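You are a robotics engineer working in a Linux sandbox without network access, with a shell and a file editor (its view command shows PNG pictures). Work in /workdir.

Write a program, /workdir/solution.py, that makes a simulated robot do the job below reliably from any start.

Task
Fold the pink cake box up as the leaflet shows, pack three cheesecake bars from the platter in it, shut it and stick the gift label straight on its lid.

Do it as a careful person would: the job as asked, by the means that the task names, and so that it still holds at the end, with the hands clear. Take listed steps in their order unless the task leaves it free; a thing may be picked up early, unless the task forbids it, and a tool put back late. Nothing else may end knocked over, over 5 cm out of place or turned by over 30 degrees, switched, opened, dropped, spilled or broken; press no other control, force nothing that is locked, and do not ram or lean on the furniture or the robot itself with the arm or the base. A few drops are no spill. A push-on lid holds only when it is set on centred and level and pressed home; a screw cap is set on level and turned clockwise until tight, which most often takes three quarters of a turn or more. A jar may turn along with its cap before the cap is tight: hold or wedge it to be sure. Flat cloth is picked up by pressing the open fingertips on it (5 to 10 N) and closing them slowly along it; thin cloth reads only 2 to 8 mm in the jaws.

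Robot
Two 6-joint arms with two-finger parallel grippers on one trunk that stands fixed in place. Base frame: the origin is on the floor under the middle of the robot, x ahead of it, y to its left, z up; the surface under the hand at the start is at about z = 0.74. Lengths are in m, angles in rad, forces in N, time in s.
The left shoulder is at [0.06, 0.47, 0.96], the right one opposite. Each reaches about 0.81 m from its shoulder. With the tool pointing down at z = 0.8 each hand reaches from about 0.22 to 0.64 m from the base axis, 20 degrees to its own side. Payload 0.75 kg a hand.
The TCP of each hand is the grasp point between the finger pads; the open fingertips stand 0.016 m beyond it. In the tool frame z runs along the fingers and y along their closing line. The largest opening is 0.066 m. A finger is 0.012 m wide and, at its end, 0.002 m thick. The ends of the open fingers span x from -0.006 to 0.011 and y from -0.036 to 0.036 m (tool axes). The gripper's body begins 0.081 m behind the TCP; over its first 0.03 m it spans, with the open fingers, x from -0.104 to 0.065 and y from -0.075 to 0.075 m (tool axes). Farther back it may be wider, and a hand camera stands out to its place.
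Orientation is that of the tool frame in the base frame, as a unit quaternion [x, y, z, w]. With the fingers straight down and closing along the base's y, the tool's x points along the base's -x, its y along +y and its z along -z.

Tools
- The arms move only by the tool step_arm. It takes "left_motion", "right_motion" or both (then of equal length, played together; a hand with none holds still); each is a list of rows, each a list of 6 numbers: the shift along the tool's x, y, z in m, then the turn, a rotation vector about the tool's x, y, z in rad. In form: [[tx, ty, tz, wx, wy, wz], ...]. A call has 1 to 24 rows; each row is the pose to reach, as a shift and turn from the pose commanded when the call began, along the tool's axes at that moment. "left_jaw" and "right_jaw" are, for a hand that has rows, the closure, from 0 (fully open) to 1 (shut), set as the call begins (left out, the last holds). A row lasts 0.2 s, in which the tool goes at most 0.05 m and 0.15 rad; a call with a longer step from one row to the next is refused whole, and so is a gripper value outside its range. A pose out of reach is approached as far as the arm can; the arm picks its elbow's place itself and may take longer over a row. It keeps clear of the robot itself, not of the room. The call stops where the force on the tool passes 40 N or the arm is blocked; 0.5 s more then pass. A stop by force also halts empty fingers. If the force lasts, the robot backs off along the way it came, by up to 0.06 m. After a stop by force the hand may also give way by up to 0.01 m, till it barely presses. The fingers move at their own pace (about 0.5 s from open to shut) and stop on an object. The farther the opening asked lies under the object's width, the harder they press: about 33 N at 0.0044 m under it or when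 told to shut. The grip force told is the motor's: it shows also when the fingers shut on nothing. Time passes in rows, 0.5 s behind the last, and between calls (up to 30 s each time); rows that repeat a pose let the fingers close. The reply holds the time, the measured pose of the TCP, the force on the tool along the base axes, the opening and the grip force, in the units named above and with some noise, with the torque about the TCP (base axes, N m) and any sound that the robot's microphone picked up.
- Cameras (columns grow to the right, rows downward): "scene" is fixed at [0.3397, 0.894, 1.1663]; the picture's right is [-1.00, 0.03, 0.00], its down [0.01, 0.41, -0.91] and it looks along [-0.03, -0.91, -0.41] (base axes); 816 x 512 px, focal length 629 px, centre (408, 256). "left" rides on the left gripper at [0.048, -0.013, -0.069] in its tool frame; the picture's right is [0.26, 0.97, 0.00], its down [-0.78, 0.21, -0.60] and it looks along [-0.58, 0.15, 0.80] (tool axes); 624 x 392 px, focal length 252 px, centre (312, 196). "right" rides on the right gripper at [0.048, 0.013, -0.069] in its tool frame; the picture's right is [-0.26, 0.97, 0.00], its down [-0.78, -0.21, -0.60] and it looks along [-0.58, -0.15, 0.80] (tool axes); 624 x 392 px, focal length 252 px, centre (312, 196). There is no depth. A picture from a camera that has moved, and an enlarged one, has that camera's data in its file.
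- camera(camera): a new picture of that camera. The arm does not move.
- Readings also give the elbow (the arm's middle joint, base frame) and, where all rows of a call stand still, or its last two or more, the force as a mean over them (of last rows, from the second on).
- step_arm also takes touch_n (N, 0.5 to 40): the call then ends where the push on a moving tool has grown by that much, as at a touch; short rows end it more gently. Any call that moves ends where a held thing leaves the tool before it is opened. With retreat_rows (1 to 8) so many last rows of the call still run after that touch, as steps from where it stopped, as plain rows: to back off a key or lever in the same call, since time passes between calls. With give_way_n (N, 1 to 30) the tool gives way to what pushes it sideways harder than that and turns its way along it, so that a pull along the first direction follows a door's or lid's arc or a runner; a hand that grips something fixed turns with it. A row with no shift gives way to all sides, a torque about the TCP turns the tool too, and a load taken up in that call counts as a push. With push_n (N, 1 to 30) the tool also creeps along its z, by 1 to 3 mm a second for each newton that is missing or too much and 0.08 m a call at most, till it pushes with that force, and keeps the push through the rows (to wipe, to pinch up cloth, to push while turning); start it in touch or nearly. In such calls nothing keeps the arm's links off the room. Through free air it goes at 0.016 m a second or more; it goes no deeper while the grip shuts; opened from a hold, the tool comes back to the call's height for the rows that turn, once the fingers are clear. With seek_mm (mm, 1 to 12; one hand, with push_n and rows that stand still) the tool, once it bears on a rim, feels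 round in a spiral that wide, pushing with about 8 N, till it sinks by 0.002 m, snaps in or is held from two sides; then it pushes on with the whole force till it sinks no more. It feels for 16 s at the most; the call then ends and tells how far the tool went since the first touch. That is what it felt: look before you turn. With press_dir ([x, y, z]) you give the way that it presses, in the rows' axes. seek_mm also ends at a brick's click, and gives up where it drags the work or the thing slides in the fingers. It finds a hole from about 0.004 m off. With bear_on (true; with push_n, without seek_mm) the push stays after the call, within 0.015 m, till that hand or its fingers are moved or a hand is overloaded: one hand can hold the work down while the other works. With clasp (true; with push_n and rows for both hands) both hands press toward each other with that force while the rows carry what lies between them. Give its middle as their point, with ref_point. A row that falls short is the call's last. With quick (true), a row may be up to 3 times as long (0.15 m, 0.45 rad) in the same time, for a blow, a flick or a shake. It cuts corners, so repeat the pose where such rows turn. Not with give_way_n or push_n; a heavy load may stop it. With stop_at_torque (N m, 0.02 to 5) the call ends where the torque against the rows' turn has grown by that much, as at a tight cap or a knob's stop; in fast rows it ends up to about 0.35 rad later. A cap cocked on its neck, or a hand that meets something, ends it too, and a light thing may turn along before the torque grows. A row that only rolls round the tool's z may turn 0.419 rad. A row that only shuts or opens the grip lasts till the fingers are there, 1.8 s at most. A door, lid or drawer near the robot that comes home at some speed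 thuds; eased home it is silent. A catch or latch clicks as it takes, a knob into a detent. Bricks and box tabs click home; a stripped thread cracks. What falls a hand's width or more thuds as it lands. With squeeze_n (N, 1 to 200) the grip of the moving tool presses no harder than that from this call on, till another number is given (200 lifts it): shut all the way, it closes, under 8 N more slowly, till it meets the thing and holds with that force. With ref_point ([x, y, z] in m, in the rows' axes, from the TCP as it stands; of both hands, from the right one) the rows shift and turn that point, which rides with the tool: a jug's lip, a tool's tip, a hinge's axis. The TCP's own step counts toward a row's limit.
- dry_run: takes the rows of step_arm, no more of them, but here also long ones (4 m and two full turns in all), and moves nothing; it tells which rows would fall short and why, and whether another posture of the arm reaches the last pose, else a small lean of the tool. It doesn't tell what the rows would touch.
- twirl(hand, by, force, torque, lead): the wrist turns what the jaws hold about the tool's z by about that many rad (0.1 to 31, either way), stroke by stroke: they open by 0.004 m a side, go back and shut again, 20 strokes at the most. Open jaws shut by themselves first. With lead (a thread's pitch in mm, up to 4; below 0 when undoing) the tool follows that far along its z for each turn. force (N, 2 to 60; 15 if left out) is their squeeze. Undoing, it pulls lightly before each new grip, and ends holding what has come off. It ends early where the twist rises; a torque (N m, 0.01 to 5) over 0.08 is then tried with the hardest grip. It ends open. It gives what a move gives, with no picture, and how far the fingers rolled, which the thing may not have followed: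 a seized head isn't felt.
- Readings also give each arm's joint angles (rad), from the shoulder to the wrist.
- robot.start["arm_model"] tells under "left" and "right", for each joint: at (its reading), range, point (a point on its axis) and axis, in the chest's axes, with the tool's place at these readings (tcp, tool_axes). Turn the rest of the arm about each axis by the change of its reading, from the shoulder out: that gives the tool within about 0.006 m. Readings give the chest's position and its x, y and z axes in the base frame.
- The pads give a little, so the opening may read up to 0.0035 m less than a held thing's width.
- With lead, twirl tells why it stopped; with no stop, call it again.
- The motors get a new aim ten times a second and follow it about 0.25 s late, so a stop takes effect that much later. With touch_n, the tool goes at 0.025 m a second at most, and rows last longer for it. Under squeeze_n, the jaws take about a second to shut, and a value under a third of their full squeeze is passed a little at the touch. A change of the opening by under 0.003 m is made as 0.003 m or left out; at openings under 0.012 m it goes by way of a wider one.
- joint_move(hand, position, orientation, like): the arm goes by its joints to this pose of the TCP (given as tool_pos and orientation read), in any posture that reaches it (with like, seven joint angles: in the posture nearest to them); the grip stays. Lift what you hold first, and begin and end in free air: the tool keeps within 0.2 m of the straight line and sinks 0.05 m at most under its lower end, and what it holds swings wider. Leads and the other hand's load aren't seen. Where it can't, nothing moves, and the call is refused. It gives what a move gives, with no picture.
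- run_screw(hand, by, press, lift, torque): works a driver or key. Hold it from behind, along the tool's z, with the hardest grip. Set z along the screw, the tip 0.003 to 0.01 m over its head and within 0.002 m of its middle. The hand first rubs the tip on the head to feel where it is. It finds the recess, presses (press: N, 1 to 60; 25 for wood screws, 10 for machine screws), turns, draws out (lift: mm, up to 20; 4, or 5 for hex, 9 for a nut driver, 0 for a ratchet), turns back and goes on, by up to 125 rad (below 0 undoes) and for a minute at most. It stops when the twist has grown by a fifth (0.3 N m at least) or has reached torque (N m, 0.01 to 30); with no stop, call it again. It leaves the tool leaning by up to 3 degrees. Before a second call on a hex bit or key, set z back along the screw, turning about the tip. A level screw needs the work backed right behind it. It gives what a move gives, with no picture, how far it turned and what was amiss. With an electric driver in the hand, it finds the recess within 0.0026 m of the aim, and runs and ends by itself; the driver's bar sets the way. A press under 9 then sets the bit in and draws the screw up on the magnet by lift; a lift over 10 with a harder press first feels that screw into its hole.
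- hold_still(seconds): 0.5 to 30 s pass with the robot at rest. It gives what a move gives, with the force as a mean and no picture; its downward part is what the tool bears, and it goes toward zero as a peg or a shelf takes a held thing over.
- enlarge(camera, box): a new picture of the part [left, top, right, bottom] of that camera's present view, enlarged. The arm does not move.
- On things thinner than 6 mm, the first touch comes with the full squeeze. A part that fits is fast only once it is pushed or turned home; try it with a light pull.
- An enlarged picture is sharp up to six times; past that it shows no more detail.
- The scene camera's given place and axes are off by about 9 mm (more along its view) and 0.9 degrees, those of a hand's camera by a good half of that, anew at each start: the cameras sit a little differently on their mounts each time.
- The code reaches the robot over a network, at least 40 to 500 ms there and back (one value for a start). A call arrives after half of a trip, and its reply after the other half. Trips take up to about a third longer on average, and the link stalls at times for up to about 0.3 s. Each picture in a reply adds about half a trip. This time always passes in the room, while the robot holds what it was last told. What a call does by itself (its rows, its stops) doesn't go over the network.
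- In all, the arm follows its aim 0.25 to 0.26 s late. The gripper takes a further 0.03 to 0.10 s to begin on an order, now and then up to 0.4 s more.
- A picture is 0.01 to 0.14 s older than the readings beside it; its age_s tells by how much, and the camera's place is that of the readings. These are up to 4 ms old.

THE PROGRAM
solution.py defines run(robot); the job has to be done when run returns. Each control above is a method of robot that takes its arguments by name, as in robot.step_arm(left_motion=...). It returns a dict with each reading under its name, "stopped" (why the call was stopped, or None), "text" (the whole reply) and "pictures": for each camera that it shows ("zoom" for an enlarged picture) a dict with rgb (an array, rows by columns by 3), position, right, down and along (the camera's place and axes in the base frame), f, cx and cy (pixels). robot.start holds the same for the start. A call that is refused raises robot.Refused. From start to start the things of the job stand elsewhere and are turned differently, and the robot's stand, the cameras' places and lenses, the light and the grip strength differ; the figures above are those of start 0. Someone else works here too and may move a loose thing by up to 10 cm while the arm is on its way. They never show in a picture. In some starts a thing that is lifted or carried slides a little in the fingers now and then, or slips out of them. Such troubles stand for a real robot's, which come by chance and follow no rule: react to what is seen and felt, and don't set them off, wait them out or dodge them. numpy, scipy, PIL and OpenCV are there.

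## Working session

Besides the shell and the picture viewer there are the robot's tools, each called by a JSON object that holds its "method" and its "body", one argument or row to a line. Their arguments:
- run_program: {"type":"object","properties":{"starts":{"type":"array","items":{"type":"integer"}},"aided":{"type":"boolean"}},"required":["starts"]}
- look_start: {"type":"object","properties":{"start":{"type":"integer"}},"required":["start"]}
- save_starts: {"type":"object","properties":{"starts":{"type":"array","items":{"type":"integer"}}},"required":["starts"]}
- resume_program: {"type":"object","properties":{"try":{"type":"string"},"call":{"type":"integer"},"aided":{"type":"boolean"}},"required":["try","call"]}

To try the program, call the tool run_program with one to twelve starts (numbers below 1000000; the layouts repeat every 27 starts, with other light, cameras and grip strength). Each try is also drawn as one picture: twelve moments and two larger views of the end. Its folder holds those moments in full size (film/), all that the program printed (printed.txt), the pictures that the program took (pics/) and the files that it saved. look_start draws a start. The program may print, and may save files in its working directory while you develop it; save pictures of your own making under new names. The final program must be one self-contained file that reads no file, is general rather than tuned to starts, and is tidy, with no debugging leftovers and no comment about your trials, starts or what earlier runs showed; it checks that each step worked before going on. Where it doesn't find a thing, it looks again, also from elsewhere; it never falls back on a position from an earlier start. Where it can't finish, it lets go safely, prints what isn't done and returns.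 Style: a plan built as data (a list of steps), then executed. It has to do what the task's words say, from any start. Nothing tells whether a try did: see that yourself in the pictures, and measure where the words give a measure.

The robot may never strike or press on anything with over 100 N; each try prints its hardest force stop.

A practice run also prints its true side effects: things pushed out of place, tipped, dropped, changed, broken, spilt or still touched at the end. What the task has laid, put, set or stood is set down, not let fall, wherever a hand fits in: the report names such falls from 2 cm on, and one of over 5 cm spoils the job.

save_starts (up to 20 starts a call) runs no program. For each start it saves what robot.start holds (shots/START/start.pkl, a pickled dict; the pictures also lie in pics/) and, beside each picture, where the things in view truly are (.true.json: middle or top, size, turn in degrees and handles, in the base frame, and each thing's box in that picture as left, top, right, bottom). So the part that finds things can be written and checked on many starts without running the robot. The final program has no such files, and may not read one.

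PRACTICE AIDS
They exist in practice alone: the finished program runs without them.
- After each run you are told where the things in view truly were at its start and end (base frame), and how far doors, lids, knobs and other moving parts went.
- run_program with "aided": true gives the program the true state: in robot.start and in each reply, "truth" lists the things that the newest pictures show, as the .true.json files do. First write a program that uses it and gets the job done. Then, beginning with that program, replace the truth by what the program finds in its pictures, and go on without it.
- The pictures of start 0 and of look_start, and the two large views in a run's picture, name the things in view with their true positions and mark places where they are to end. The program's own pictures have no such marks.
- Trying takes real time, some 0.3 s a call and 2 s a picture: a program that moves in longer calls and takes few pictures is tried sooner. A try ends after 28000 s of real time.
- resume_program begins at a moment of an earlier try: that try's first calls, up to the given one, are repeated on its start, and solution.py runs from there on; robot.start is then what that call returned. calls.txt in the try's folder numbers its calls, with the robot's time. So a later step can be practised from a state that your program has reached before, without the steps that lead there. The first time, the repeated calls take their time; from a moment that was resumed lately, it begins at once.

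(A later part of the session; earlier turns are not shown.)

```bash
cd /workdir; cat src/f_room.py src/g_bench.py
```

```text
class Room:
    """What stands round the box, as upright blocks: a frame, half the length and width, and two heights."""

    def __init__(self):
        self.blocks = {'robot': [(np.eye(4), (0.165, 1), 0.02, 0.125), (np.eye(4), (0.085, 1), -1, 1)]}

    def note_leaflet(self, foot):
        self.blocks['leaflet'] = [(foot @ pose([0.2, 0, 0]), (0.2, 0.3), -1, 0.1)]

    def note_label(self, label):
        self.blocks['feeder'] = [(label @ pose([0, 0.038, 0]), (0.06, 0.06), -1, 0.085), (label, LABEL / 2 * MM, 0.06, 0.085)]

    def note_bars(self, bars):
        self.blocks['platter'] = [(bar, (0.058, 0.045), -1, 0.045) for bar in bars]

    def clearance(self, points):
        """The least level distance from the blocks of each set of points."""
        gaps, height = [], points[..., 2] - TABLE
        for frame, half, low, high in sum(self.blocks.values(), []):
            x, y = np.moveaxis(np.abs((points[..., :2] - frame[:2, 3]) @ frame[:2, :2]) - half, -1, 0)
            gap = np.hypot(np.maximum(x, 0), np.maximum(y, 0)) + np.minimum(np.maximum(x, y), 0)
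            gaps.append(np.where((height > low) & (height < high), gap, 1).min(-1))
        return np.min(gaps, axis=0)

    def station(self, box, need):
        """Where the box is best put for a step, or None if it stands well enough."""
        places = np.stack(np.meshgrid(*map(np.linspace, need.low, need.high, (13, 15, 9))), -1).reshape(-1, 3)
        places = np.vstack([places, [*box.place[:2], -90 + wrap(box.place[2] + 90)]])
        gaps = np.minimum(self.clearance(placed(np.vstack([bulk(box), np.array(need.hands) * MM]), places)), 0.02)
        best = (gaps - 0.12 * norm((places - need.best) * LEVER, axis=1))[:-1].argmax()
        within = (np.abs(places[-1] - np.clip(places[-1], need.low, need.high)) < (0.008, 0.008, 3)).all()
        return None if within and gaps[-1] > min(gaps[best] - 0.006, 0.008) else places[best]

    def route(self, box, goal):
        """Frames that lead the box to a place, turning it the way round that keeps it the clearest."""
        side = np.arange(-12, 13) * 0.01
        offsets = np.stack(np.meshgrid(side, side, [0], indexing='ij'), -1)[:, :, 0]
        gaps = self.clearance(plane(slice(-0.2, 1, 0.005), slice(-0.8, 0.8, 0.005), TABLE)[:, :, None])
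        points, sweep, routes = bulk(box), wrap(goal[2] - box.place[2]), []
        for sweep in [sweep] + [sweep - 360 * np.sign(sweep)] * int(abs(sweep) > 100):
            end = np.r_[goal[:2], box.place[2] + sweep]
            line = np.linspace(box.place, end, 3 + int(norm((end - box.place) * LEVER) / 0.012))
            totals = [1e9 * norm(offsets, axis=2)]
            for place in line[1:]:
                cells = (placed(points, place + offsets.reshape(-1, 3))[..., 1::-1] + (0.8, 0.2)) / 0.005
                crowding = np.maximum(0.02 - sample(gaps, cells).min(1), 0).reshape(totals[0].shape)
                totals.append(minimum_filter(totals[-1], 3) + 1 + (crowding / 0.003) ** 2 + (norm(offsets, axis=2) / 0.05) ** 2)
            way = [offsets[12, 12]]
            for total in totals[-2::-1]:
                near = np.abs(offsets - way[0]).max(2) < 0.015
                way.insert(0, offsets[near][total[near].argmin()])
            way[1:-1] = gaussian_filter1d(np.array(way), 1, axis=0)[1:-1]
            routes.append((totals[-1][12, 12], line + way))
        return [Box(*place).frame for place in min(routes, key=lambda route: route[0])[1]]

    def grips(self, box, route):
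        """Two spots on the flat card by which the left and the right hand can drag it farthest along a route,
        and the number of the route's frames that they are good for."""
        spots = flat_spots(box)
        tips = np.array([apply(frame, spots) for frame in route])
        x, y = tips[..., 0], tips[..., 1]
        free = (self.clearance(tips[:, :, None] + UPRIGHT_HAND) > 0.012) & (x > 0.27)
        left, right = (free & (np.hypot(x - 0.06, y + s * 0.47) < 0.58) for s in (-1, 1))
        apart = y[:, :, None] - y[:, None]
        count = np.logical_and.accumulate(left[:, :, None] & right[:, None] & (apart > 0.18)).sum(0)
        worth = count + np.minimum(apart[0], 0.3) - 0.5 * norm(spots[:, None] + spots[None], axis=2)
        pair = np.unravel_index(worth.argmax(), worth.shape)
        return spots[list(pair)] / MM, count[pair]


LEVER = np.array([1, 1, 0.003])  # metres that the box's rim goes with each of x, y and yaw
UPRIGHT_HAND = np.array([(x, y * s, z) for x, y, z in ((-25, 30, 40), (25, 30, 40), (-26, 75, 78), (22, 75, 78), (-77, 25, 78),
                                                       (104, 21, 101)) for s in (-1, 1)]) * MM


def placed(points, places):
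    """Points of the box, for the box at each of these places."""
    x, y, yaw = np.moveaxis(places, -1, 0)[..., None]
    u, v, w = points.T
    return np.stack(np.broadcast_arrays(x + u * cosd(yaw) - v * sind(yaw), y + u * sind(yaw) + v * cosd(yaw), TABLE + w), -1)


def bulk(box):
    """Points on the edges of the box as it is folded, in its own frame."""
    return apply(inv(box.frame), box.edges()[0][::4])


def flat_spots(box):
    """Spots well within the panels that lie on the table, and away from those that are raised."""
    frames, edges = box.frames(), apply(inv(box.frame), box.edges()[0])
    mask = np.zeros((600, 600), np.uint8)
    for name, panel in PANELS.items():
        if frames[name][2, 2] > cosd(10):
            cv2.fillPoly(mask, [np.round(panel[3]).astype(np.int32) + 300], 1)
    inner = cv2.erode(cv2.dilate(mask, disc(5)), disc(45))
    spots = np.array([(x, y, 0) for x in range(-195, 196, 15) for y in range(-90, 271, 15) if inner[y + 300, x + 300]]) * MM
    raised = edges[edges[:, 2] > 0.012]
    return spots[(norm(spots[:, None, :2] - raised[:, :2], axis=2) > 0.025 + 0.8 * raised[:, 2]).all(1)]


AHEAD = flat(0, 0, TABLE, -90)  # a frame like the box's, with x to the robot's right and y ahead of it
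PARK = (250, 285, 220), (28, 0), (-1, 0)
LOOKOUTS = [((450, 430, 360), (0, 0), (-1, 0)), ((600, 430, 360), (0, 0), (-1, 0)), ((480, 300, 360), (0, -15), (-1, 1))]
SURVEY = [((300, 290, 260), (0, -12), (0, 1)), ((160, 360, 280), (6, -38), (-0.3, 1)), ((160, 290, 150), (10, -25), (-0.8, 1)),
          ((240, 330, 160), (40, 0), (-1, 0)), ((220, 460, 180), (12, 10), (-1, -0.7)), ((140, 500, 190), (8, 12), (-0.2, -1)), PARK]
SIDE = {-1: 'left', 1: 'right'}


def hand_pose(frame, s, tip, lean=(0, 0), mount=(0, -1)):
    """A hand with its fingertips at a point (mm), its back leaning toward x and y (degrees) and the mount of its
    camera pointing a way. With s = -1 all is mirrored to the left."""
    mirror = np.array([s, 1, 1])
    R = axes(-mirror * (*np.tan(np.radians(lean)), 1), -mirror * (*mount, 0))
    return frame @ pose(mirror * tip * MM - R @ TIP, R)


def straddle(T, way, width):
    """An open hand with one fingertip where the shut hand has both, and the other one toward a side."""
    return pose(T[:3, 1] * np.sign(T[:3, 1] @ way) * width / 2 * MM) @ T


def raised(T, height):
    return pose(UP * height * MM) @ T


def drawn_back(T, distance):
    return T @ pose([0, 0, -distance * MM])


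class Bench:
    """The robot with what it has seen of the box and the room: looking, holding and dragging."""

    def __init__(self, api):
        self.bot = Robot(api)
        self.cameras = {'scene': Camera('scene'), **{arm.name: Camera(arm.name, arm) for arm in self.bot.arms}}
        self.room = Room()
        self.box, self.views = None, []
        self.folds = {}  # the angle at which each crease was left

    def hands(self, s):
        """The arm on one side, and the other one."""
        return self.bot.arms[::-s]

    def way(self, x, y):
        return self.box.frame[:3, :3] @ (x, y, 0)

    def on(self, s, *place):
        return hand_pose(self.box.frame, s, *place)

    def where(self, arm, local=TIP):
        """A point of the hand in the box's frame, in mm."""
        return apply(inv(self.box.frame) @ arm.pose, local) / MM

    def view(self, name):
        camera = self.cameras[name]
        return View(camera, self.bot.api.camera(camera=name)['pictures'][name], camera.arm and camera.arm.q)

    def park(self, *sides):
        for s in sides or (1, -1):
            arm, goal = self.hands(s)[0], hand_pose(AHEAD, s, *PARK)
            if np.abs(arm.goal - goal).max() > 0.01:
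                self.bot.swing(arm, goal, jaw=0)

    def withdraw(self):
        """Let go of the card and draw back whichever hand is near it, one that holds it down last."""
        for arm in sorted(self.bot.arms, key=lambda arm: -arm.push[2]):
            try:
                self.bot.sync(arm)
                if norm(arm.tip - apply(hand_pose(AHEAD, 1 if arm is self.bot.right else -1, *PARK), TIP)) > 0.06:
                    self.bot.go(arm, arm.goal, jaw=min(66, arm.width / MM + 14), squeeze_n=200)
                    self.bot.go(arm, raised(drawn_back(arm.goal, 55), 15), step=0.015)
                    self.bot.go(arm, raised(arm.goal, max(0, 130 - (arm.tip[2] - TABLE) / MM)))
            except (Trouble, self.bot.api.Refused):
                arm.synced = False

    def survey(self):
        """Look at the blank from all round, to learn the errors of arms and cameras, and at what stands near it."""
        self.withdraw()
        views = []
        for place in SURVEY:
            self.bot.move({self.hands(s)[0]: [hand_pose(AHEAD, s, *place)] for s in SIDE}, dict.fromkeys(self.bot.arms, 0), 0.04)
            views += [self.view(name) for name in SIDE.values()]
        views.append(self.view('scene'))
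        box, _, share = calibrate(views[::-1])
        for arm in self.bot.arms:
            arm.goal = arm.chain.fk(arm.q_goal + arm.offset)
        if share < 0.85:
            raise Trouble('the pictures do not agree on the blank')
        foot = find_leaflet(views)
        if foot is None:
            raise Trouble('the leaflet is not in sight')
        self.room.note_leaflet(foot)
        self.seek_bars(box, 3)
        self.seek_label()
        self.box = box

    def seek_bars(self, box, count):
        """The bars outside the box, seen from as many lookouts as it takes."""
        bars = []
        for place in LOOKOUTS:
            self.bot.swing(self.bot.left, hand_pose(AHEAD, -1, *place), jaw=66)
            bars += [bar for bar in find_bars(self.view('left'))
                     if all(norm(bar[:2, 3] - other[:2, 3]) > 0.03 for other in bars) and norm(bar[:2, 3] - box.place[:2]) > 0.09]
            if len(bars) >= count:
                break
        if not bars:
            raise Trouble('no bar is in sight')
        self.room.note_bars(bars)
        return bars

    def seek_label(self):
        for place in LOOKOUTS:
            self.bot.swing(self.bot.right, hand_pose(AHEAD, 1, *place), jaw=66)
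            label = find_label(self.view('right'))
            if label is not None:
                self.room.note_label(label)
                return label
        raise Trouble('the label is not in sight')

    def look(self, expected={}, watched=()):
        """Park the hands and fit the box to all three pictures, with the expected folds if those fit better."""
        self.park()
        views = self.views = [self.view(name) for name in self.cameras]
        spread = [0.03, 0.03, 10] + [12 if name in watched else 3 for name in CREASES]
        guesses = [Box(*self.box.place, {**self.folds, **folds}) for folds in [expected, {}][:1 + bool(expected)]]
        near = [np.zeros(3)]
        far = [(x, y, yaw) for x in (-0.07, 0, 0.07) for y in (-0.07, 0, 0.07) for yaw in (-25, 0, 25)]
        for seeds in (near, far):
            fits = []
            for guess in guesses:
                box = max((climb(guess.changed(seed), views, (20, 8, 4)) for seed in seeds), key=lambda result: result[0])[1]
                box, _, share = fit(box, views, spread, (12, 8, 5, 3), trust=0.08)
                fits.append((sum(view.overlap(box.edges()[0]) for view in views), share, box, guess))
            _, share, self.box, guess = max(fits, key=lambda result: result[0])
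            if share > 0.7:
                break
        self.folds = {**guess.angles, **{name: self.box.angles[name] for name in watched}}
        if share < 0.45:
            raise Trouble('the box does not look as it should')

    def glance(self, arm):
        """Make sure, just before touching it, that the box is where it was."""
        views = [self.view(arm.name), self.view('scene')]
        box = climb(self.box, views, (20, 8))[1]
        if norm((box.place - self.box.place) * LEVER) > 0.018:
            raise Trouble('the box has been moved')

    def hover(self, arm, spot, high=90):
        """Bring the shut fingertips from above to just over a spot."""
        height = (apply(spot, TIP)[2] - TABLE) / MM
        self.bot.swing(arm, raised(spot, max(high - height, 45)), jaw=0)
        if not any(other.push.any() for other in self.bot.arms):
            self.glance(arm)
        self.bot.settle(arm, raised(spot, 12))

    def hold(self, arm, spot, force, high=90):
        """Press the shut fingertips on a spot, and keep them there."""
        bot = self.bot
        self.hover(arm, spot, high)
        bot.go(arm, raised(spot, 2))
        bot.go(arm, arm.goal, arm.goal, push=-force * UP)
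        if abs(arm.force[2] - force) > 3:
            bot.go(arm, arm.goal, push=arm.push + np.clip(arm.force[2] - force, -8, 8) * UP)

    def let_go(self, arm, rise=80):
        self.bot.go(arm, arm.goal, push=0)
        self.bot.go(arm, raised(arm.goal, rise))

    def handle(self, s):
        """Where a hand holds one side of the box down once the back wall is up."""
        if self.folds.get(f'{SIDE[s]} outer', 0) < 20:
            return self.on(s, (145, -25, 3), (0, -10), (1, 0))
        if self.folds.get(f'{SIDE[s]} outer', 0) > 78:
            return self.on(s, (87, -20, 68), (35, 0), (1, 0))
        return self.on(s, (50, -22, 3), (4, 0), (1, 0))

    def bring(self, need):
        """Drag the box with both hands till it stands as a step needs it."""
        for _ in range(8):
            goal = self.room.station(self.box, need)
            if goal is None:
                return
            route = self.room.route(self.box, goal)
            if self.box.angles['back'] < 30:
                spots, count = self.room.grips(self.box, route)
                if count < 2:
                    raise Trouble('the hands find no hold on the blank')
                tips = [apply(inv(AHEAD) @ self.box.frame, np.r_[spot[:2], 3] * MM) / MM for spot in spots]
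                self.drag([hand_pose(AHEAD, 1, tip, (0, 0), (0, 1)) for tip in tips], route[:count])
            else:
                self.drag([self.handle(s) for s in SIDE], route)
            self.look()
        raise Trouble('the box does not get to its place')

    def drag(self, spots, route, force=9):
        bot = self.bot
        for arm, spot in zip(bot.arms, spots):
            self.hold(arm, spot, force)
        grips = {arm: apply(inv(route[0]) @ arm.goal, TIP) for arm in bot.arms}
        for first in range(1, len(route), 2):
            paths = {}
            for arm, grip in grips.items():
                ways = [apply(frame, grip) - apply(arm.goal, TIP) for frame in route[first:first + 2]]
                paths[arm] = [pose(way) @ arm.goal for way in ways]
                arm.push = 0.5 * force * ways[-1] / max(norm(ways[-1]), 0.005) + UP * (arm.push[2] + 0.5 * (arm.force[2] - force))
            bot.move(paths, step=0.008)
        for arm in bot.arms:
            arm.push = np.zeros(3)
        for rise in (10, 70):
            bot.move({arm: [raised(arm.goal, rise)] for arm in bot.arms})
        self.box = Box(*route[-1][:2, 3], yaw_of(route[-1]), self.box.angles)

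    def pinch(self, arm, least=0.8, most=5):
        """Shut the jaws on the card, and check by their opening (mm) that they have it."""
        self.bot.go(arm, *[arm.goal] * 5, jaw=0, squeeze_n=200)
        if not least < arm.width / MM < most:
            raise Trouble(f'the {arm.name} hand missed the card: its jaws read {arm.width / MM:.1f} mm')
```

```bash
cd /workdir; cat src/h_job.py
```

```text
class Job(Bench):
    """The skills. Each begins and ends with the hands free; s is -1 for the left side and 1 for the right."""

    def rock(self, arm, hinge, out, length, mount, top):
        """Raise a flat panel: stand one finger on its crease, draw the other against its edge, and tip the hand."""
        bot, press = self.bot, 22
        upright = self.on(1, (*hinge, CARD), (0, 0), mount)
        out = self.way(*out)
        axis = np.cross(out, UP)

        def tipped(pivot, width, angle):
            R = turn(axis * np.radians(angle)) @ upright[:3, :3]
            return straddle(pose(pivot - R @ TIP, R), out, width + 2)

        start = apply(upright, TIP) + (length - 63) * MM * out
        bot.swing(arm, raised(tipped(start, 66, -2), 60), jaw=66)
        self.glance(arm)
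        bot.settle(arm, raised(tipped(start, 66, -2), 8))
        bot.go(arm, tipped(start, 66, -2))
        bot.go(arm, arm.goal, arm.goal, push=-press * UP)
        bot.go(arm, *[arm.goal] * 6, jaw=0, squeeze_n=12)
        width = arm.width / MM
        if width < 45:
            raise Trouble('the finger slid over the edge of the card')
        pivot = apply(straddle(arm.pose, -out, width + 2), TIP)
        pivot[2] = start[2]
        for angle in (10, 25, top):
            bot.go(arm, *[tipped(pivot, width, a) for a in np.linspace(angle - 9, angle, 3)], push=-0.7 * press * UP)
        bot.wait(3)
        bot.go(arm, tipped(pivot, width, top - 10), tipped(pivot, width, top / 2))
        bot.go(arm, raised(arm.goal, 3), arm.goal, push=0, jaw=66)
        bot.go(arm, pose(0.06 * (UP + 0.2 * out)) @ arm.goal)

    def rock_front(self):
        self.rock(self.bot.right, (58, -56.5), (0, -1), 63 * cosd(min(self.box.angles['front'], 30)), (-1, 0), 50)

    def rock_side(self, s):
        self.rock(self.hands(s)[0], (s * 163.2, -10), (s, 0), 61, (0, -1), 45)

    def flap(self, s, panel, angles, x, y, slant, off=0):
        """A hand that reaches in from the side to pinch a panel at a point, with the box folded to these angles."""
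        R = axes((-s * cosd(slant), -sind(slant), 0), (s * sind(slant), -cosd(slant), 0))
        return self.box.folded(angles).frames()[panel] @ pose(np.array([s * x, y, CARD / 2 + off]) * MM - R @ TIP, R)

    def back_ear(self, s, angle, wall):
        ear = f'{SIDE[s]} back ear'
        return self.flap(s, ear, {ear: angle, 'back': wall}, 107, 92.5, 36)

    def seesaw(self):
        """Press the raised front wall down so that the rest of the blank rises, and pinch the left back ear."""
        bot, (left, right) = self.bot, self.bot.arms
        grip = about(apply(self.box.frame, [0, -56.5 * MM, 0]), self.way(1, 0), 30) @ self.back_ear(-1, 20, 0)
        finger = lambda y, z: self.on(1, (30, y, z), (20, 18), (-1, 0))
        bot.swing(left, raised(drawn_back(grip, 90), 100), True)
        bot.go(left, raised(drawn_back(grip, 70), 30), jaw=66)
        bot.swing(right, finger(-92, 80), jaw=0)
        self.glance(right)
        bot.go(right, finger(-88, 42))
        bot.go(right, finger(-97, 25), finger(-102, 5), step=0.008, push=-6 * UP)
        bot.settle(left, raised(drawn_back(grip, 60), -5))
        bot.go(left, raised(grip, -5), step=0.015)
        bot.go(left, grip)
        self.pinch(left)
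        bot.go(right, self.on(1, (30, -100, 50), (20, 5), (-1, 0)), self.on(1, (200, -70, 150), (20, 5), (-1, 0)), push=0)

    def fold_back_wall(self):
        """Swing the back wall far over by its ear and press it farther, since it springs back by a third."""
        bot, (left, right) = self.bot, self.bot.arms
        ear = lambda wall: self.back_ear(-1, np.clip((90 - wall) / 2, -22, 28), wall)
        finger = lambda *tip: self.on(1, tip, (12, 10), (1, 0))
        behind = lambda wall: finger(45, 56.5 + 50 * cosd(wall), 3 + 50 * sind(wall))
        if self.box.angles['back'] < 30:
            self.seesaw()
            bot.go(left, ear(45), step=0.01)
            start = 60
        else:
            start = self.box.angles['back']
            self.take_back_ear(-1)
        bot.go(left, *map(ear, np.linspace(start, 140, 9)), push=-6 * UP, step=0.01)
        bot.swing(right, finger(200, 40, 120), jaw=0)
        bot.go(right, finger(60, 40, 90))
        bot.settle(right, raised(behind(136), 15))
        bot.go(right, behind(136), behind(140))
        bot.go(left, left.goal, left.goal, jaw=36, push=0)
        bot.go(right, behind(147), behind(154), step=0.005, push=-12 * UP)
        bot.wait(6)
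        bot.go(right, behind(147), behind(138), step=0.005, push=-3 * UP)
        bot.go(left, *[left.goal] * 5, jaw=0, push=-4 * UP)
        bot.go(right, raised(behind(138), 20), finger(60, 40, 90), finger(220, 0, 140), push=0)
        bot.go(left, ear(130), ear(120), ear(108), self.back_ear(-1, -3, 92), push=-3 * UP)
        bot.go(left, left.goal, left.goal, jaw=30, push=0)
        bot.go(left, raised(drawn_back(left.goal, 70), 20))

    def take_back_ear(self, s):
        bot, arm = self.bot, self.hands(s)[0]
        grip = self.back_ear(s, max(self.box.angles[f'{SIDE[s]} back ear'], -9), self.box.angles['back'])
        bot.swing(arm, raised(drawn_back(grip, 100), 70), True)
        bot.settle(arm, drawn_back(grip, 60), jaw=40)
        bot.go(arm, grip, step=0.015)
        self.pinch(arm)

    def fold_back_ear(self, s):
        bot, (arm, other) = self.bot, self.hands(s)
        ear = lambda angle: self.back_ear(s, angle, 90)
        self.hold(other, self.handle(-s), 22)
        self.take_back_ear(s)
        bot.go(arm, *map(ear, np.linspace(max(self.box.angles[f'{SIDE[s]} back ear'], 0), 140, 8)))
        bot.wait(6)
        bot.go(arm, ear(120), ear(100), ear(92))
        bot.go(arm, arm.goal, arm.goal, jaw=24)
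        bot.go(arm, raised(drawn_back(ear(88), 30), 20), raised(drawn_back(ear(85), 70), 50))
        self.park(s)
        self.let_go(other, 120)

    def fold_front_wall(self):
        """Push the front wall far over with a fingertip."""
        bot, (left, right) = self.bot, self.bot.arms
        finger = lambda y, z, lean: self.on(1, (35, y, z), (-15, lean), (0, -1))
        arc = lambda angle, radius, lean: finger(-56.5 - radius * cosd(angle), 1 + radius * sind(angle), lean)
        self.hold(right, self.on(1, (145, 0, 3), (18, 0), (1, 0)), 25)
        bot.swing(left, finger(-125, 100, 5), jaw=0)
        bot.go(left, finger(-124, 16, 5))
        bot.go(left, arc(25, 58, 5), arc(40, 52, 0), arc(55, 50, -5), arc(70, 50, -10),
               *[arc(angle, 52, -12) for angle in range(85, 161, 15)], step=0.008, push=-4 * UP)
        bot.wait(12)
        bot.go(left, *[arc(angle, 52, -12) for angle in (130, 110, 90, 70)], arc(65, 60, -10), arc(75, 110, -10), step=0.015, push=0)
        self.park(-1)
        self.let_go(right, 120)

    def fold_front_ear(self, s):
        bot, (arm, other) = self.bot, self.hands(s)
        ear = lambda angle: self.on(s, (90 + 30 * cosd(angle), -57.5 + 30 * sind(angle), 36), (0, 0), (-cosd(angle), -sind(angle)))
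        start = max(self.box.angles[f'{SIDE[s]} front ear'], 0)
        self.hold(other, self.handle(-s), 22)
        bot.swing(arm, raised(ear(start), 64), jaw=36)
        bot.settle(arm, raised(ear(start), 39))
        bot.go(arm, ear(start))
        self.pinch(arm)
        bot.go(arm, *map(ear, np.linspace(start, 140, 10)))
        bot.wait(8)
        bot.go(arm, ear(120), ear(100), ear(90))
        bot.go(arm, arm.goal, arm.goal, jaw=24)
        bot.go(arm, raised(ear(88), 74))
        self.park(s)
        self.let_go(other, 120)

    def across(self, s, x, y, z, lean, width=0):
        """A hand whose jaws open across a side wall, with its outer fingertip at a point."""
        return straddle(self.on(s, (x, y, z), lean), self.way(-s, 0), width)

    def hold_floor(self, s):
        self.hold(self.hands(s)[0], self.on(s, (50, -22, 3), (4, 0), (1, 0)), 24, high=110)

    def crease_side(self, s):
        """Swing a side wall up by its raised end, then pinch it at its top and bend that over."""
        bot, (arm, other) = self.bot, self.hands(s)
        finger = lambda x, z, width: self.across(s, x, -8, z, (0, 0), width)

        def wall(angle, lean, radius=63.1, beyond=1.5):
            return self.across(s, 93.2 + radius * cosd(angle) + beyond * sind(lean), -8,
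                               CARD / 2 + radius * sind(angle) + beyond * cosd(lean), (lean, 0))

        self.hold_floor(-s)
        if self.box.angles[f'{SIDE[s]} outer'] < 25:
            bot.swing(arm, finger(230, 90, 40), jaw=40)
            bot.settle(arm, finger(230, 8, 40))
            bot.go(arm, *[finger(x, z, 40) for x, z in ((219, 9), (211, 22), (199, 34), (183, 42), (170, 42))], step=0.008)
            bot.go(arm, *[finger(166, 42, 0)] * 5, jaw=0, squeeze_n=200)
            bot.go(arm, *[wall(angle, 0, 70, 40) for angle in range(10, 91, 10)], step=0.012)
            bot.wait(3)
            bot.go(arm, wall(70, 10, 70, 40), wall(55, 15, 70, 40))
            bot.go(arm, arm.goal, arm.goal, jaw=56)
        else:
            bot.swing(arm, wall(48, 15, 70, 90), jaw=56)
        bot.settle(arm, wall(48, 15))
        bot.go(arm, wall(56, 15), wall(65, 15), jaw=20)
        bot.go(arm, *[wall(70, 15)] * 4, jaw=0, squeeze_n=200)
        bot.go(arm, wall(60, 0), wall(55, -10), wall(45, -20), wall(35, -28), wall(27, -28), step=0.008)
        bot.wait(4)
        bot.go(arm, wall(36, -22), wall(44, -15))
        bot.go(arm, arm.goal, arm.goal, jaw=30)
        bot.go(arm, wall(44, -15, beyond=80))
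        self.park(s)
        self.let_go(other, 110)

    def latch_side(self, s):
        """Roll a side wall over the ears between the jaws, squeeze it, and press its tabs into the floor."""
        bot, (arm, other), inward = self.bot, self.hands(s), self.way(-s, 0)
        finger = lambda x, z, lean, width: self.across(s, x, -22, z, (lean, max(0, 8 - lean / 2)), width)
        self.hold_floor(-s)
        bot.swing(arm, finger(240, 110, 30, 64), True, jaw=64)
        bot.settle(arm, finger(205, 56, 33, 64))
        bot.go(arm, finger(150, 46, 33, 64), finger(125, 42, 33, 64), step=0.008, push=2 * inward)
        bot.go(arm, finger(110, 44, 33, 64), step=0.008)
        bot.go(arm, finger(110, 46, 35, 50))
        bot.go(arm, arm.goal, jaw=50)
        for z, lean in ((48, 35), (46, 26), (43, 18), (39, 10)):
            bot.insist(arm, finger(97, z, lean, 50), along=inward, step=0.005)
        for width, z in ((41, 39), (32, 38), (23, 37)):
            bot.go(arm, finger(96, z, 2, width))
            bot.insist(arm, arm.goal, arm.goal, jaw=width, along=inward)
        bot.go(arm, finger(95, 28, 2, 23), push=0, step=0.005)
        bot.go(arm, finger(90.3, 28, 1, 0), jaw=12)
        self.pinch(arm, 6, 11)
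        bot.go(arm, arm.goal, arm.goal, jaw=0, squeeze_n=13)
        for z in (18, 10, 2):
            bot.go(arm, finger(90.3, z, 1, 0), step=0.002)
        bot.go(arm, finger(90.3, self.where(arm)[2], 2, 0))
        bot.go(arm, arm.goal, jaw=30, squeeze_n=200)
        bot.go(arm, raised(arm.goal, 80))
        self.park(s)
        top = self.on(s, (87.5, -8, 67), (3, -8), (1, 0))
        self.hover(arm, top)
        for force in (0, 12, 24):
            bot.go(arm, top, top, push=-force * UP)
        self.let_go(arm, 40)
        self.park(s)
        self.let_go(other, 110)

    def bars_packed(self):
        """How many bars lie in the box, from the width of the red that the hands' cameras see there."""
        spots = apply(self.box.frame, plane(slice(-84, 85, 2), slice(-54, 55, 2), 28) * MM)
        red = np.max([sample(view.red, view.project(spots)) for view in self.views[1:]], axis=0)
        return round(2 * (red.mean(1) > 0.25).sum() / BAR[1])

    def pack(self, x):
        """Take the nearest bar by its sides and set it down in the box."""
        bot, left = self.bot, self.bot.left
        grip = lambda bar, z: bar @ pose(np.array([0, -8, z]) * MM, axes((0, sind(10), -cosd(10)), (0, 1, 0))) @ pose(-TIP)
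        inside = lambda x, y, z: grip(self.box.frame @ pose(np.array([x, y, 0]) * MM), 10 + z)

        def awkwardness(bar):
            q, miss = left.chain.posture(grip(bar, 15))
            return 1000 * miss + 9 * (abs(q[5]) > 2.7) + q[5]

        if x == 0:
            self.make_way()
        bar = min(self.seek_bars(self.box, 3 - self.bars_packed()), key=lambda bar: norm(bar[:2, 3] - self.box.place[:2]))
        bar = min((bar @ flat(0, 0, 0, yaw) for yaw in (90, -90)), key=awkwardness)
        bot.swing(left, grip(bar, 90), jaw=66)
        bot.settle(left, grip(bar, 55))
        if all(norm(patch[:3, 3] - bar[:3, 3]) > 0.02 for patch, _ in red_patches(self.view('left'))):
            raise Trouble('the bar has been moved')
        bot.go(left, grip(bar, 15), step=0.015)
        bot.go(left, *[left.goal] * 4, jaw=0, squeeze_n=4.5)
        self.check_bar()
        bot.go(left, grip(bar, 30), step=0.008)
        self.check_bar()
        beside = self.box.frame @ pose([-0.19, 0, 0])
        roll = np.degrees(left.chain.posture(inside(-190, 0, 45))[0][5] - left.q[5])
        sweep = roll + wrap(yaw_of(beside) - yaw_of(bar) - roll)
        bot.go(left, grip(bar, 55), step=0.015)
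        bot.go(left, *[grip(flat(*blend(bar, beside, t)[:3, 3], yaw_of(bar) + t * sweep), 55) for t in np.linspace(0, 1, 7)[1:]])
        self.check_bar()
        bot.go(left, inside(-150, 0, 80), step=0.02)
        bot.settle(left, inside(x, 2, 80), step=0.02)
        bot.settle(left, inside(x, 3, 35), step=0.015)
        bot.go(left, inside(x, 3, 1), step=0.008)
        bot.go(left, left.goal, left.goal, jaw=46, squeeze_n=200)
        bot.go(left, inside(x, 3, 30), inside(x, -5, 90), inside(-120, -30, 110), step=0.015)

    def check_bar(self):
        if abs(self.bot.left.width / MM - BAR[1]) > 6:
            raise Trouble('the bar is not in the jaws')

    def make_way(self):
        """Open the jaws between two bars to slide them apart."""
        bot, left = self.bot, self.bot.left
        between = self.on(1, (0, -8, 12), (0, -10))
        self.hover(left, raised(between, 18), 100)
        bot.go(left, between, step=0.008)
        for width in (15, 26, 36):
            bot.go(left, left.goal, left.goal, jaw=width)
        bot.go(left, raised(between, 85), self.on(1, (-120, -35, 120), (0, -10)))

    def fold_tuck(self):
        bot, (left, right) = self.bot, self.bot.arms
        tuck = lambda angle: self.flap(1, 'tuck', {'tuck': angle}, 60, 264, 20)
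        start = self.box.angles['tuck']
        self.hold(left, self.handle(-1), 22)
        bot.swing(right, drawn_back(tuck(start), 90), True, jaw=40)
        bot.settle(right, drawn_back(tuck(start), 50))
        bot.go(right, tuck(start), step=0.015)
        self.pinch(right)
        bot.go(right, *map(tuck, np.linspace(start, 120, 9)))
        bot.go(right, tuck(100), tuck(80), tuck(72))
        bot.go(right, right.goal, jaw=30)
        bot.go(right, drawn_back(tuck(72), 90))
        self.park(1)
        self.let_go(left, 40)

    def fold_wing(self, s):
        """A wing has to be turned some way before it can be squeezed against the lid."""
        (self.turn_wing if self.box.angles[f'{SIDE[s]} wing'] < 42 else self.squeeze_wing)(s)

    def turn_wing(self, s):
        bot, (arm, other), name = self.bot, self.hands(s), f'{SIDE[s]} wing'
        wing = lambda angle: self.flap(s, name, {name: angle}, 115, 182, 20)
        start = self.box.angles[name]
        self.hold(other, self.handle(-s), 24)
        bot.swing(arm, drawn_back(wing(0), 90), True, jaw=40)
        bot.settle(arm, drawn_back(wing(start), 45))
        bot.go(arm, wing(start), step=0.015)
        self.pinch(arm)
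        bot.go(arm, *map(wing, np.linspace(start, 108, 7)))
        bot.wait(5)
        bot.go(arm, wing(85), wing(63))
        bot.go(arm, arm.goal, jaw=30)
        bot.go(arm, drawn_back(wing(63), 50), drawn_back(wing(35), 70))
        self.park(s)
        self.let_go(other, 40)

    def squeeze_wing(self, s):
        """With the front wall clamped, push the wing on with one finger and squeeze it toward the other, behind the lid."""
        bot, (arm, other), inward = self.bot, self.hands(s), self.way(-s, 0)
        clamp = lambda x, y, z: self.on(-s, (x, y, z), (10, 0), (1, 0))
        astride = lambda x, width, behind: self.flap(s, 'lid', {}, x, 180, 22, width / 2 - behind)
        bot.swing(other, clamp(70, -85, 100), jaw=30)
        self.glance(other)
        bot.settle(other, clamp(35, -56.5, 78))
        bot.go(other, clamp(35, -56.5, 42), step=0.015)
        self.pinch(other)
        bot.go(other, other.goal, push=-24 * UP)
        bot.swing(arm, astride(190, 37, 12), True, jaw=37)
        bot.settle(arm, astride(150, 37, 12))
        bot.go(arm, astride(110, 37, 12), astride(82, 37, 12), step=0.01, push=3 * inward)
        bot.insist(arm, astride(66, 37, 12), along=inward, step=0.01, within=2)
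        bot.insist(arm, astride(52, 37, 10), along=inward, step=0.01, within=2)
        bot.go(arm, *[astride(50, 22, 3)] * 6, jaw=0, squeeze_n=9, push=0)
        bot.go(arm, astride(50, 30, 4), jaw=30, squeeze_n=200)
        bot.go(arm, astride(56, 40, 5), jaw=42)
        bot.go(arm, astride(70, 44, 5), astride(100, 44, 5), astride(150, 44, 5), step=0.008)
        self.park(s)
        bot.go(other, other.goal, push=0)
        bot.go(other, other.goal, jaw=30)
        bot.go(other, clamp(35, -56.5, 76), clamp(70, -85, 100))

    def shut(self):
        """Bring the lid down between two fingers, the front one keeping the tuck bent, and press it home."""
        bot, (left, right), width = self.bot, self.bot.arms, 39
        finger = lambda y, z, lean: straddle(self.on(1, (35, y, z), (15, lean), (-1, 0)), self.way(0, 1), width)

        def on_tuck(lid, lean):
            frame = Box(0, 0, 0, {'back': 90, 'lid': lid, 'tuck': 117}).frames()['tuck']
            return finger(*(apply(frame, [0, 264 * MM, 0]) - TABLE * UP)[1:] / MM, lean)

        self.hold(left, self.handle(-1), 18)
        y = apply(inv(self.box.frame) @ self.box.frames()['lid'], [0, 229.1 * MM, CARD / 2 * MM])[1] / MM - 27
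        bot.swing(right, finger(y, 250, 0), jaw=width)
        bot.settle(right, finger(y, 212, 0))
        bot.go(right, finger(y - 2, 175, 0), on_tuck(0, 0), step=0.008, push=-5 * UP)
        for lid in (12, 22, 32):
            bot.go(right, on_tuck(lid, 0), step=0.006, push=self.way(0, -2) - 4 * UP)
        for lid in (44, 54, 62, 68, 73):
            bot.go(right, on_tuck(lid, 32 - lid), step=0.006, push=self.way(0, -1) - 2 * UP)
        _, y, z = apply(inv(self.box.frame) @ straddle(right.pose, self.way(0, 1), width), TIP) / MM
        rear = lambda y, z, lean: finger(y - width * cosd(lean), z + width * sind(lean), lean)
        bot.go(right, rear(y, z - 2, -25), rear(y, z - 4, -10), rear(y - 2, z - 5, 0), push=-4 * UP)
        bot.go(right, finger(-58, z - 6, 0), jaw=60)
        bot.go(right, finger(-62, 66, 0), step=0.005)
        bot.go(right, right.goal, right.goal, push=-12 * UP)
        self.let_go(right, 50)
        self.park(1)
        self.let_go(left)

    def stick_label(self):
        """Peel the label off its feeder by its free end, lay it on the lid and press it on."""
        bot, (left, right) = self.bot, self.bot.arms
        grip = lambda label, y, z, down: label @ pose(np.array([0, y, z]) * MM, axes((0, cosd(down), -sind(down)), (1, 0, 0))) @ pose(-TIP)
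        label = self.seek_label()
        bot.swing(right, raised(drawn_back(grip(label, -33, 0, 45), 40), 60), jaw=28)
        bot.settle(right, drawn_back(grip(label, -33, 0, 45), 25))
        bot.settle(right, grip(label, -33, 0, 45), step=0.01)
        bot.go(right, *[right.goal] * 4, jaw=0, squeeze_n=200)
        bot.go(right, grip(label, -31, 15, 40), grip(label, -28, 35, 30), grip(label, -28, 65, 30), step=0.005)
        bot.go(right, grip(label, -28, 100, 30), step=0.01)
        goal = self.box.frame @ pose(np.array([20, 0, 66]) * MM)
        bot.go(right, grip(goal, -25, 100, 25), step=0.02)
        bot.settle(right, grip(goal, -22, 55, 25))
        bot.go(right, grip(goal, -22, 38, 25), grip(goal, -27, 22, 28), grip(goal, -30, 9, 35), step=0.004)
        self.hold(left, self.on(1, (15, 20, 68), (-30, 0), (-1, 0)), 10)
        bot.go(right, right.goal, right.goal, jaw=12)
        bot.go(right, grip(goal, -45, 6, 35), grip(goal, -62, 6, 35), step=0.004, push=self.way(0, -3))
        bot.go(right, grip(goal, -62, 60, 40), push=0)
        self.park(1)
        self.let_go(left, 12)
        for y in (37, 7, -7, -22, -37):
            spot = self.on(1, (20, y, 66), (-10, 0), (-1, 0))
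            bot.go(left, raised(spot, 12), spot, step=0.008)
            bot.go(left, spot, push=-6 * UP)
            bot.go(left, raised(spot, 12), push=0)
        bot.go(left, raised(left.goal, 70))
        self.labelled = True
```

```bash
cd /workdir; cat src/i_plan.py src/dev.py devcfg.py mk.sh
```

```text
# Where a step wants the box: at best, and from and to (x, y, yaw); and points near it (mm) that the hands pass.
Need = namedtuple('Need', 'best low high hands')
FRONT_FREE = Need((0.42, 0, -90), (0.28, -0.06, -100), (0.42, 0.08, -60), [(32, -168, 80), (84, -168, 80), (135, -110, 80)])
SIDE_FREE = {s: Need((0.36, 0, -90), (0.29, -0.06, -105), (0.40, 0.08, -75), [(s * 262, -35, 40), (s * 262, 15, 40), (s * 275, -35, 80), (s * 275, 15, 80), (s * 215, 70, 80)]) for s in SIDE}
SEESAW = Need((0.35, 0, -90), (0.31, -0.04, -98), (0.365, 0.06, -82), [(-200, 100, 40), (-250, 150, 60)])
EARS = {s: Need((0.34, 0, -90), (0.33, -0.03, -96), (0.36, 0.05, -84), [(s * 215, 0, 40), (s * 310, 60, 40), (s * 215, 120, 40)]) for s in SIDE}
UPRIGHT = Need((0.345, 0, -90), (0.33, -0.03, -96), (0.37, 0.05, -84), [(0, 0, 0)])
SHUT = Need((0.41, 0, -90), (0.39, -0.04, -100), (0.43, 0.05, -80), [(0, 0, 0)])

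# A step: its skill and where that wants the box, the angles that it should leave the creases at, the least angles
# that will do, and any other test of its result.
Step = namedtuple('Step', 'title skill args need folds least test', defaults=({}, {}, lambda job: True))


def side_steps(s, n):
    return [Step(f'crease the {n} wall', Job.crease_side, (s,), UPRIGHT._replace(hands=SIDE_FREE[s].hands),
                 {f'{n} outer': 43, f'{n} top': 42, f'{n} inner': 22}, {f'{n} outer': 30, f'{n} top': 20}),
            Step(f'latch the {n} wall', Job.latch_side, (s,), UPRIGHT,
                 {f'{n} {part}': 90 for part in ('outer', 'top', 'inner', 'front ear', 'back ear')}, {f'{n} outer': 80})]


PLAN = [
    Step('find the blank', Job.survey, (), None, test=lambda job: job.box is not None),
    Step('raise the front wall', Job.rock_front, (), FRONT_FREE, {'front': 27}, {'front': 18}),
    Step('raise the front wall more', Job.rock_front, (), FRONT_FREE, {'front': 46}, {'front': 38}),
    *[Step(f'raise the {n} end', Job.rock_side, (s,), SIDE_FREE[s], {f'{n} inner': 22}, {f'{n} inner': 15}) for s, n in SIDE.items()],
    Step('fold the back wall', Job.fold_back_wall, (), SEESAW, {'back': 89, 'left back ear': -10, 'right back ear': -20}, {'back': 80}),
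    *[Step(f'fold the {n} back ear', Job.fold_back_ear, (s,), EARS[s], {f'{n} back ear': 81}, {f'{n} back ear': 65})
      for s, n in SIDE.items()],
    Step('fold the front wall', Job.fold_front_wall, (), UPRIGHT, {'front': 89, 'left front ear': -16, 'right front ear': -16}, {'front': 78}),
    *[Step(f'fold the {n} front ear', Job.fold_front_ear, (s,), UPRIGHT, {f'{n} front ear': 78}, {f'{n} front ear': 62})
      for s, n in SIDE.items()],
    *side_steps(-1, 'left'),
    *side_steps(1, 'right'),
    Step('pack the first bar', Job.pack, (-28,), UPRIGHT, test=lambda job: job.bars_packed() >= 1),
    Step('pack the second bar', Job.pack, (28,), UPRIGHT, test=lambda job: job.bars_packed() >= 2),
    Step('pack the third bar', Job.pack, (0,), UPRIGHT, test=lambda job: job.bars_packed() >= 3),
    Step('fold the tuck', Job.fold_tuck, (), UPRIGHT, {'tuck': 59}, {'tuck': 45}),
    *[Step(f'turn the {n} wing', Job.fold_wing, (s,), UPRIGHT, {f'{n} wing': 54}, {f'{n} wing': 42}) for s, n in SIDE.items()],
    *[Step(f'fold the {n} wing', Job.fold_wing, (s,), UPRIGHT, {f'{n} wing': 83}, {f'{n} wing': 70}) for s, n in SIDE.items()],
    Step('shut the lid', Job.shut, (), UPRIGHT, {'lid': 90, 'tuck': 90, 'left wing': 90, 'right wing': 90}, {'lid': 84}),
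    Step('stick the label on', Job.stick_label, (), SHUT, test=lambda job: hasattr(job, 'labelled')),
]
TRIES = 4


def is_done(job, step):
    return step.test(job) and all(job.box.angles[name] >= angle for name, angle in step.least.items())


def carry_out(job, step):
    """Try a step till its result is seen, and tell whether it was."""
    for _ in range(TRIES):
        if is_done(job, step):
            break
        try:
            if step.need:
                job.bring(step.need)
            step.skill(job, *step.args)
        except (Trouble, job.bot.api.Refused) as trouble:
            print(f'{step.title}: {trouble}')
            job.withdraw()
        try:
            if job.box:
                job.look(step.folds, step.least)
        except (Trouble, job.bot.api.Refused) as trouble:
            print(f'{step.title}: {trouble}')
    return is_done(job, step)


def run(robot):
    job = Job(robot)
    for number, step in enumerate(PLAN):
        if not carry_out(job, step):
            print('Not done:', ', '.join(step.title for step in PLAN[number:]))
            return
    print('The box is folded, packed, shut and labelled.')

# ---------------- dev harness
import pickle, os, glob, sys, time, traceback
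np.set_printoptions(suppress=True, legacy='1.25', linewidth=200)
exec(open('/workdir/devcfg.py').read())
TR = {}; THINGS = {}; N = [0]; LOG = open('log.txt', 'w', buffering=1)
def log(*a): print(*a, file=LOG)
def both(*a): print(*a)
def tname(n): return n[14:].replace(' wall top', ' top').replace(' wall', '').replace(' lid wing', ' wing').replace(' flap', '')
def soak(r):
    t = r.get('truth')
    if t is None: return
    t = t['things'] if isinstance(t, dict) else t
    THINGS['bars'] = [x for x in t if x['name'] == 'cheesecake bar'] or THINGS.get('bars')
    for x in t:
        THINGS[x['name']] = x
        if 'now' in x and x['name'].startswith('pink'): TR[tname(x['name'])] = x['now']
def where():
    f = sys._getframe(2); names = []
    while f and len(names) < 2:
        if f.f_code.co_name not in ('go', 'swing', 'settle', 'move', 'insist', 'sync', 'play', 'wait', '<lambda>', '<listcomp>', 'view', 'g'): names.append(f'{f.f_code.co_name}:{f.f_lineno}')
        f = f.f_back
    return '<'.join(names)
class Proxy:
    def __init__(s, r): s._r = r; s.start = r.start; s.Refused = r.Refused; soak(r.start); s.job = None; s.time = 0; s.pending = None
    def __getattr__(s, k):
        f = getattr(s._r, k)
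        def g(**kw):
            N[0] += 1; r = f(**kw); soak(r); s.__dict__['last'] = r
            if 'time_s' in r: s.__dict__['time'] = r['time_s']
            m = [l[:200] for l in r.get('text', '').split('\n') if l.strip() and not re.match('(left_|right_|chest |time_s|truth|picture|Picture|scene|left:|right:|left joints allow|right joints allow)', l)]
            j = s.job; o = ''
            if j and j.box and k in ('step_arm', 'hold_still'):
                for a in j.bot.arms:
                    if a.name + '_motion' in kw or k == 'hold_still' and a.push.any():
                        a.read(r); o += f' {a.name[0].upper()}{j.where(a).round(1)} F{(a.force @ j.box.frame[:3, :3]).round().astype(int)} w{a.width / MM:.1f}'
            log(f'  {N[0]} {k[:4]} {where()}{o}', *(m[:3] if k != 'camera' else [kw['camera']]))
            if PEEK and k in ('step_arm', 'hold_still') and any(p in where() for p in PEEK):
                N[0] += 1; soak(s._r.camera(camera='scene')); log('      ', state())
            return r
        return g
SHORT = lambda k: ''.join(w[0] for w in k.split()).upper() if k != 'lid' else 'lid'
def state():
    b = THINGS.get('pink cake box')
    return ' '.join(f'{SHORT(k)}={TR[k]:.0f}' for k in CREASES if abs(TR.get(k, 0)) > 1.5) + (f" | {b['centre'][0]:.3f} {b['centre'][1]:.3f} {b['yaw']:.0f} tilt {b['tilt']}" if b else '')
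def versus(box):
    b = THINGS.get('pink cake box')
    if not b: return ' '.join(f'{SHORT(k)}={v:.0f}' for k, v in box.angles.items() if abs(v) > 4) + f' | {box.place.round(3)}'
    d = (box.place - [*b['centre'][:2], b['yaw']]) * [1000, 1000, 1]; d[2] = wrap(d[2])
    return f'err {d.round(1)} ' + ' '.join(f'{SHORT(k)}{box.angles[k] - TR[k]:+.0f}' for k in CREASES if k in TR and abs(box.angles[k] - TR[k]) > 4)
LAST = {}
_fit = fit
def fit(*a, **k):
    r = _fit(*a, **k); LAST['share'] = r[2]; return r
def spy(cls, name, after):
    f = getattr(cls, name)
    def g(self, *a, **k):
        t = time.process_time()
        try: r = None; r = f(self, *a, **k); return r
        finally: after(self, r, time.process_time() - t, *a)
    setattr(cls, name, g)
def saw(job, r, t, *a):
    log(f'LOOK {N[0]} share {LAST["share"]:.2f} cpu {t:.1f}', versus(job.box), '||', state())
    pickle.dump((job.box.place, job.box.angles, job.folds, a, dict(TR), THINGS.get('pink cake box'), {n: (c.errors(), c.white) for n, c in job.cameras.items()}, [a.q for a in job.bot.arms]), open(f'look{N[0]:04d}.pkl', 'wb'))
spy(Bench, 'look', saw)
spy(Bench, 'seek_label', lambda job, r, t: log('LABEL', r is not None and (r[:2, 3].round(3), round(yaw_of(r), 1)), [THINGS.get('gift label', {}).get(k) for k in ('centre', 'yaw')]))
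spy(Bench, 'seek_bars', lambda job, r, t, *a: log('BARS', r and [(b[:2, 3].round(3), round(yaw_of(b))) for b in r], [(b['centre'], b['yaw']) for b in THINGS.get('bars') or []]))
spy(Room, 'note_leaflet', lambda room, r, t, f: log('LEAFLET', f[0, 3].round(3), round(yaw_of(f))))
spy(Room, 'station', lambda room, r, t, *a: r is not None and log('STATION', a[0].place.round(3), '->', r.round(3)))
spy(Room, 'grips', lambda room, r, t, *a: log('GRIPS', r[0][:, :2].round().tolist(), r[1], 'of', len(a[1])))
def key(r): return '/workdir/ck/%.2f_%.4f_%.4f.pkl' % (r['time_s'], r['left_tool_pos'][0], r['right_tool_pos'][0])
class Pick(pickle.Pickler):
    def persistent_id(s, o):
        if isinstance(o, Proxy): return 'api'
        if isinstance(o, View): return 'view'
        if isinstance(o, type) and globals().get(o.__name__) is o and o.__module__ == Job.__module__: return 'class ' + o.__name__
def checkpoint(job, i):
    api = job.bot.api; job.bot.wait(0.5)
    Pick(open(key(api.last), 'wb')).dump((i, N[0], job, THINGS, TR))
    log(f'== call {N[0]} t={api.time:.0f} next {i}:{PLAN[i].title if i < len(PLAN) else "end"} | {state()}')
_print = print
def print(*a, **k):
    _print(*a, **k)
    if 'file' not in k: _print('PRINT', *a, file=LOG)
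def run(robot):
    try: run_(robot)
    except Exception: log(traceback.format_exc()); print('CRASH', traceback.format_exc().strip().split(chr(10))[-1])
def run_(robot):
    api = Proxy(robot); first = 0; t0 = time.time()
    if robot.start['time_s'] > 0.2:
        num = lambda f: np.array(list(map(float, os.path.basename(f)[:-4].split('_'))))
        c = min(glob.glob('/workdir/ck/*.pkl'), key=lambda f: np.abs(num(f) - num(key(robot.start))) @ (1, 1000, 1000))
        class U(pickle.Unpickler):
            def persistent_load(s, k): return api if k == 'api' else None if k == 'view' else globals()[k[6:]]
        first, N[0], job, th, tr = U(open(c, 'rb')).load(); log('resume', c, key(robot.start))
        THINGS.update(th); TR.update(tr); soak(robot.start); api.job = job
        for a in job.bot.arms: a.read(robot.start)
        job.look()
    else:
        job = api.job = Job(api)
    for i, step in enumerate(PLAN):
        if i < first: continue
        if i > first: checkpoint(job, i)
        if i >= STOP or time.time() - t0 > LIMIT: break
        if not carry_out(job, step): both('FAILED', i, step.title); break
    else: i = len(PLAN); checkpoint(job, i)
    both(f'END step {i} t={api.time:.0f} real {time.time() - t0:.0f} |', state())
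STOP = 99; LIMIT = 3600; PEEK = []
cd /workdir && cat src/[a-i]_*.py > final.py && if [ "$1" = final ]; then cp final.py solution.py; else cat final.py src/dev.py > solution.py; fi && python3 -c "import solution"
```

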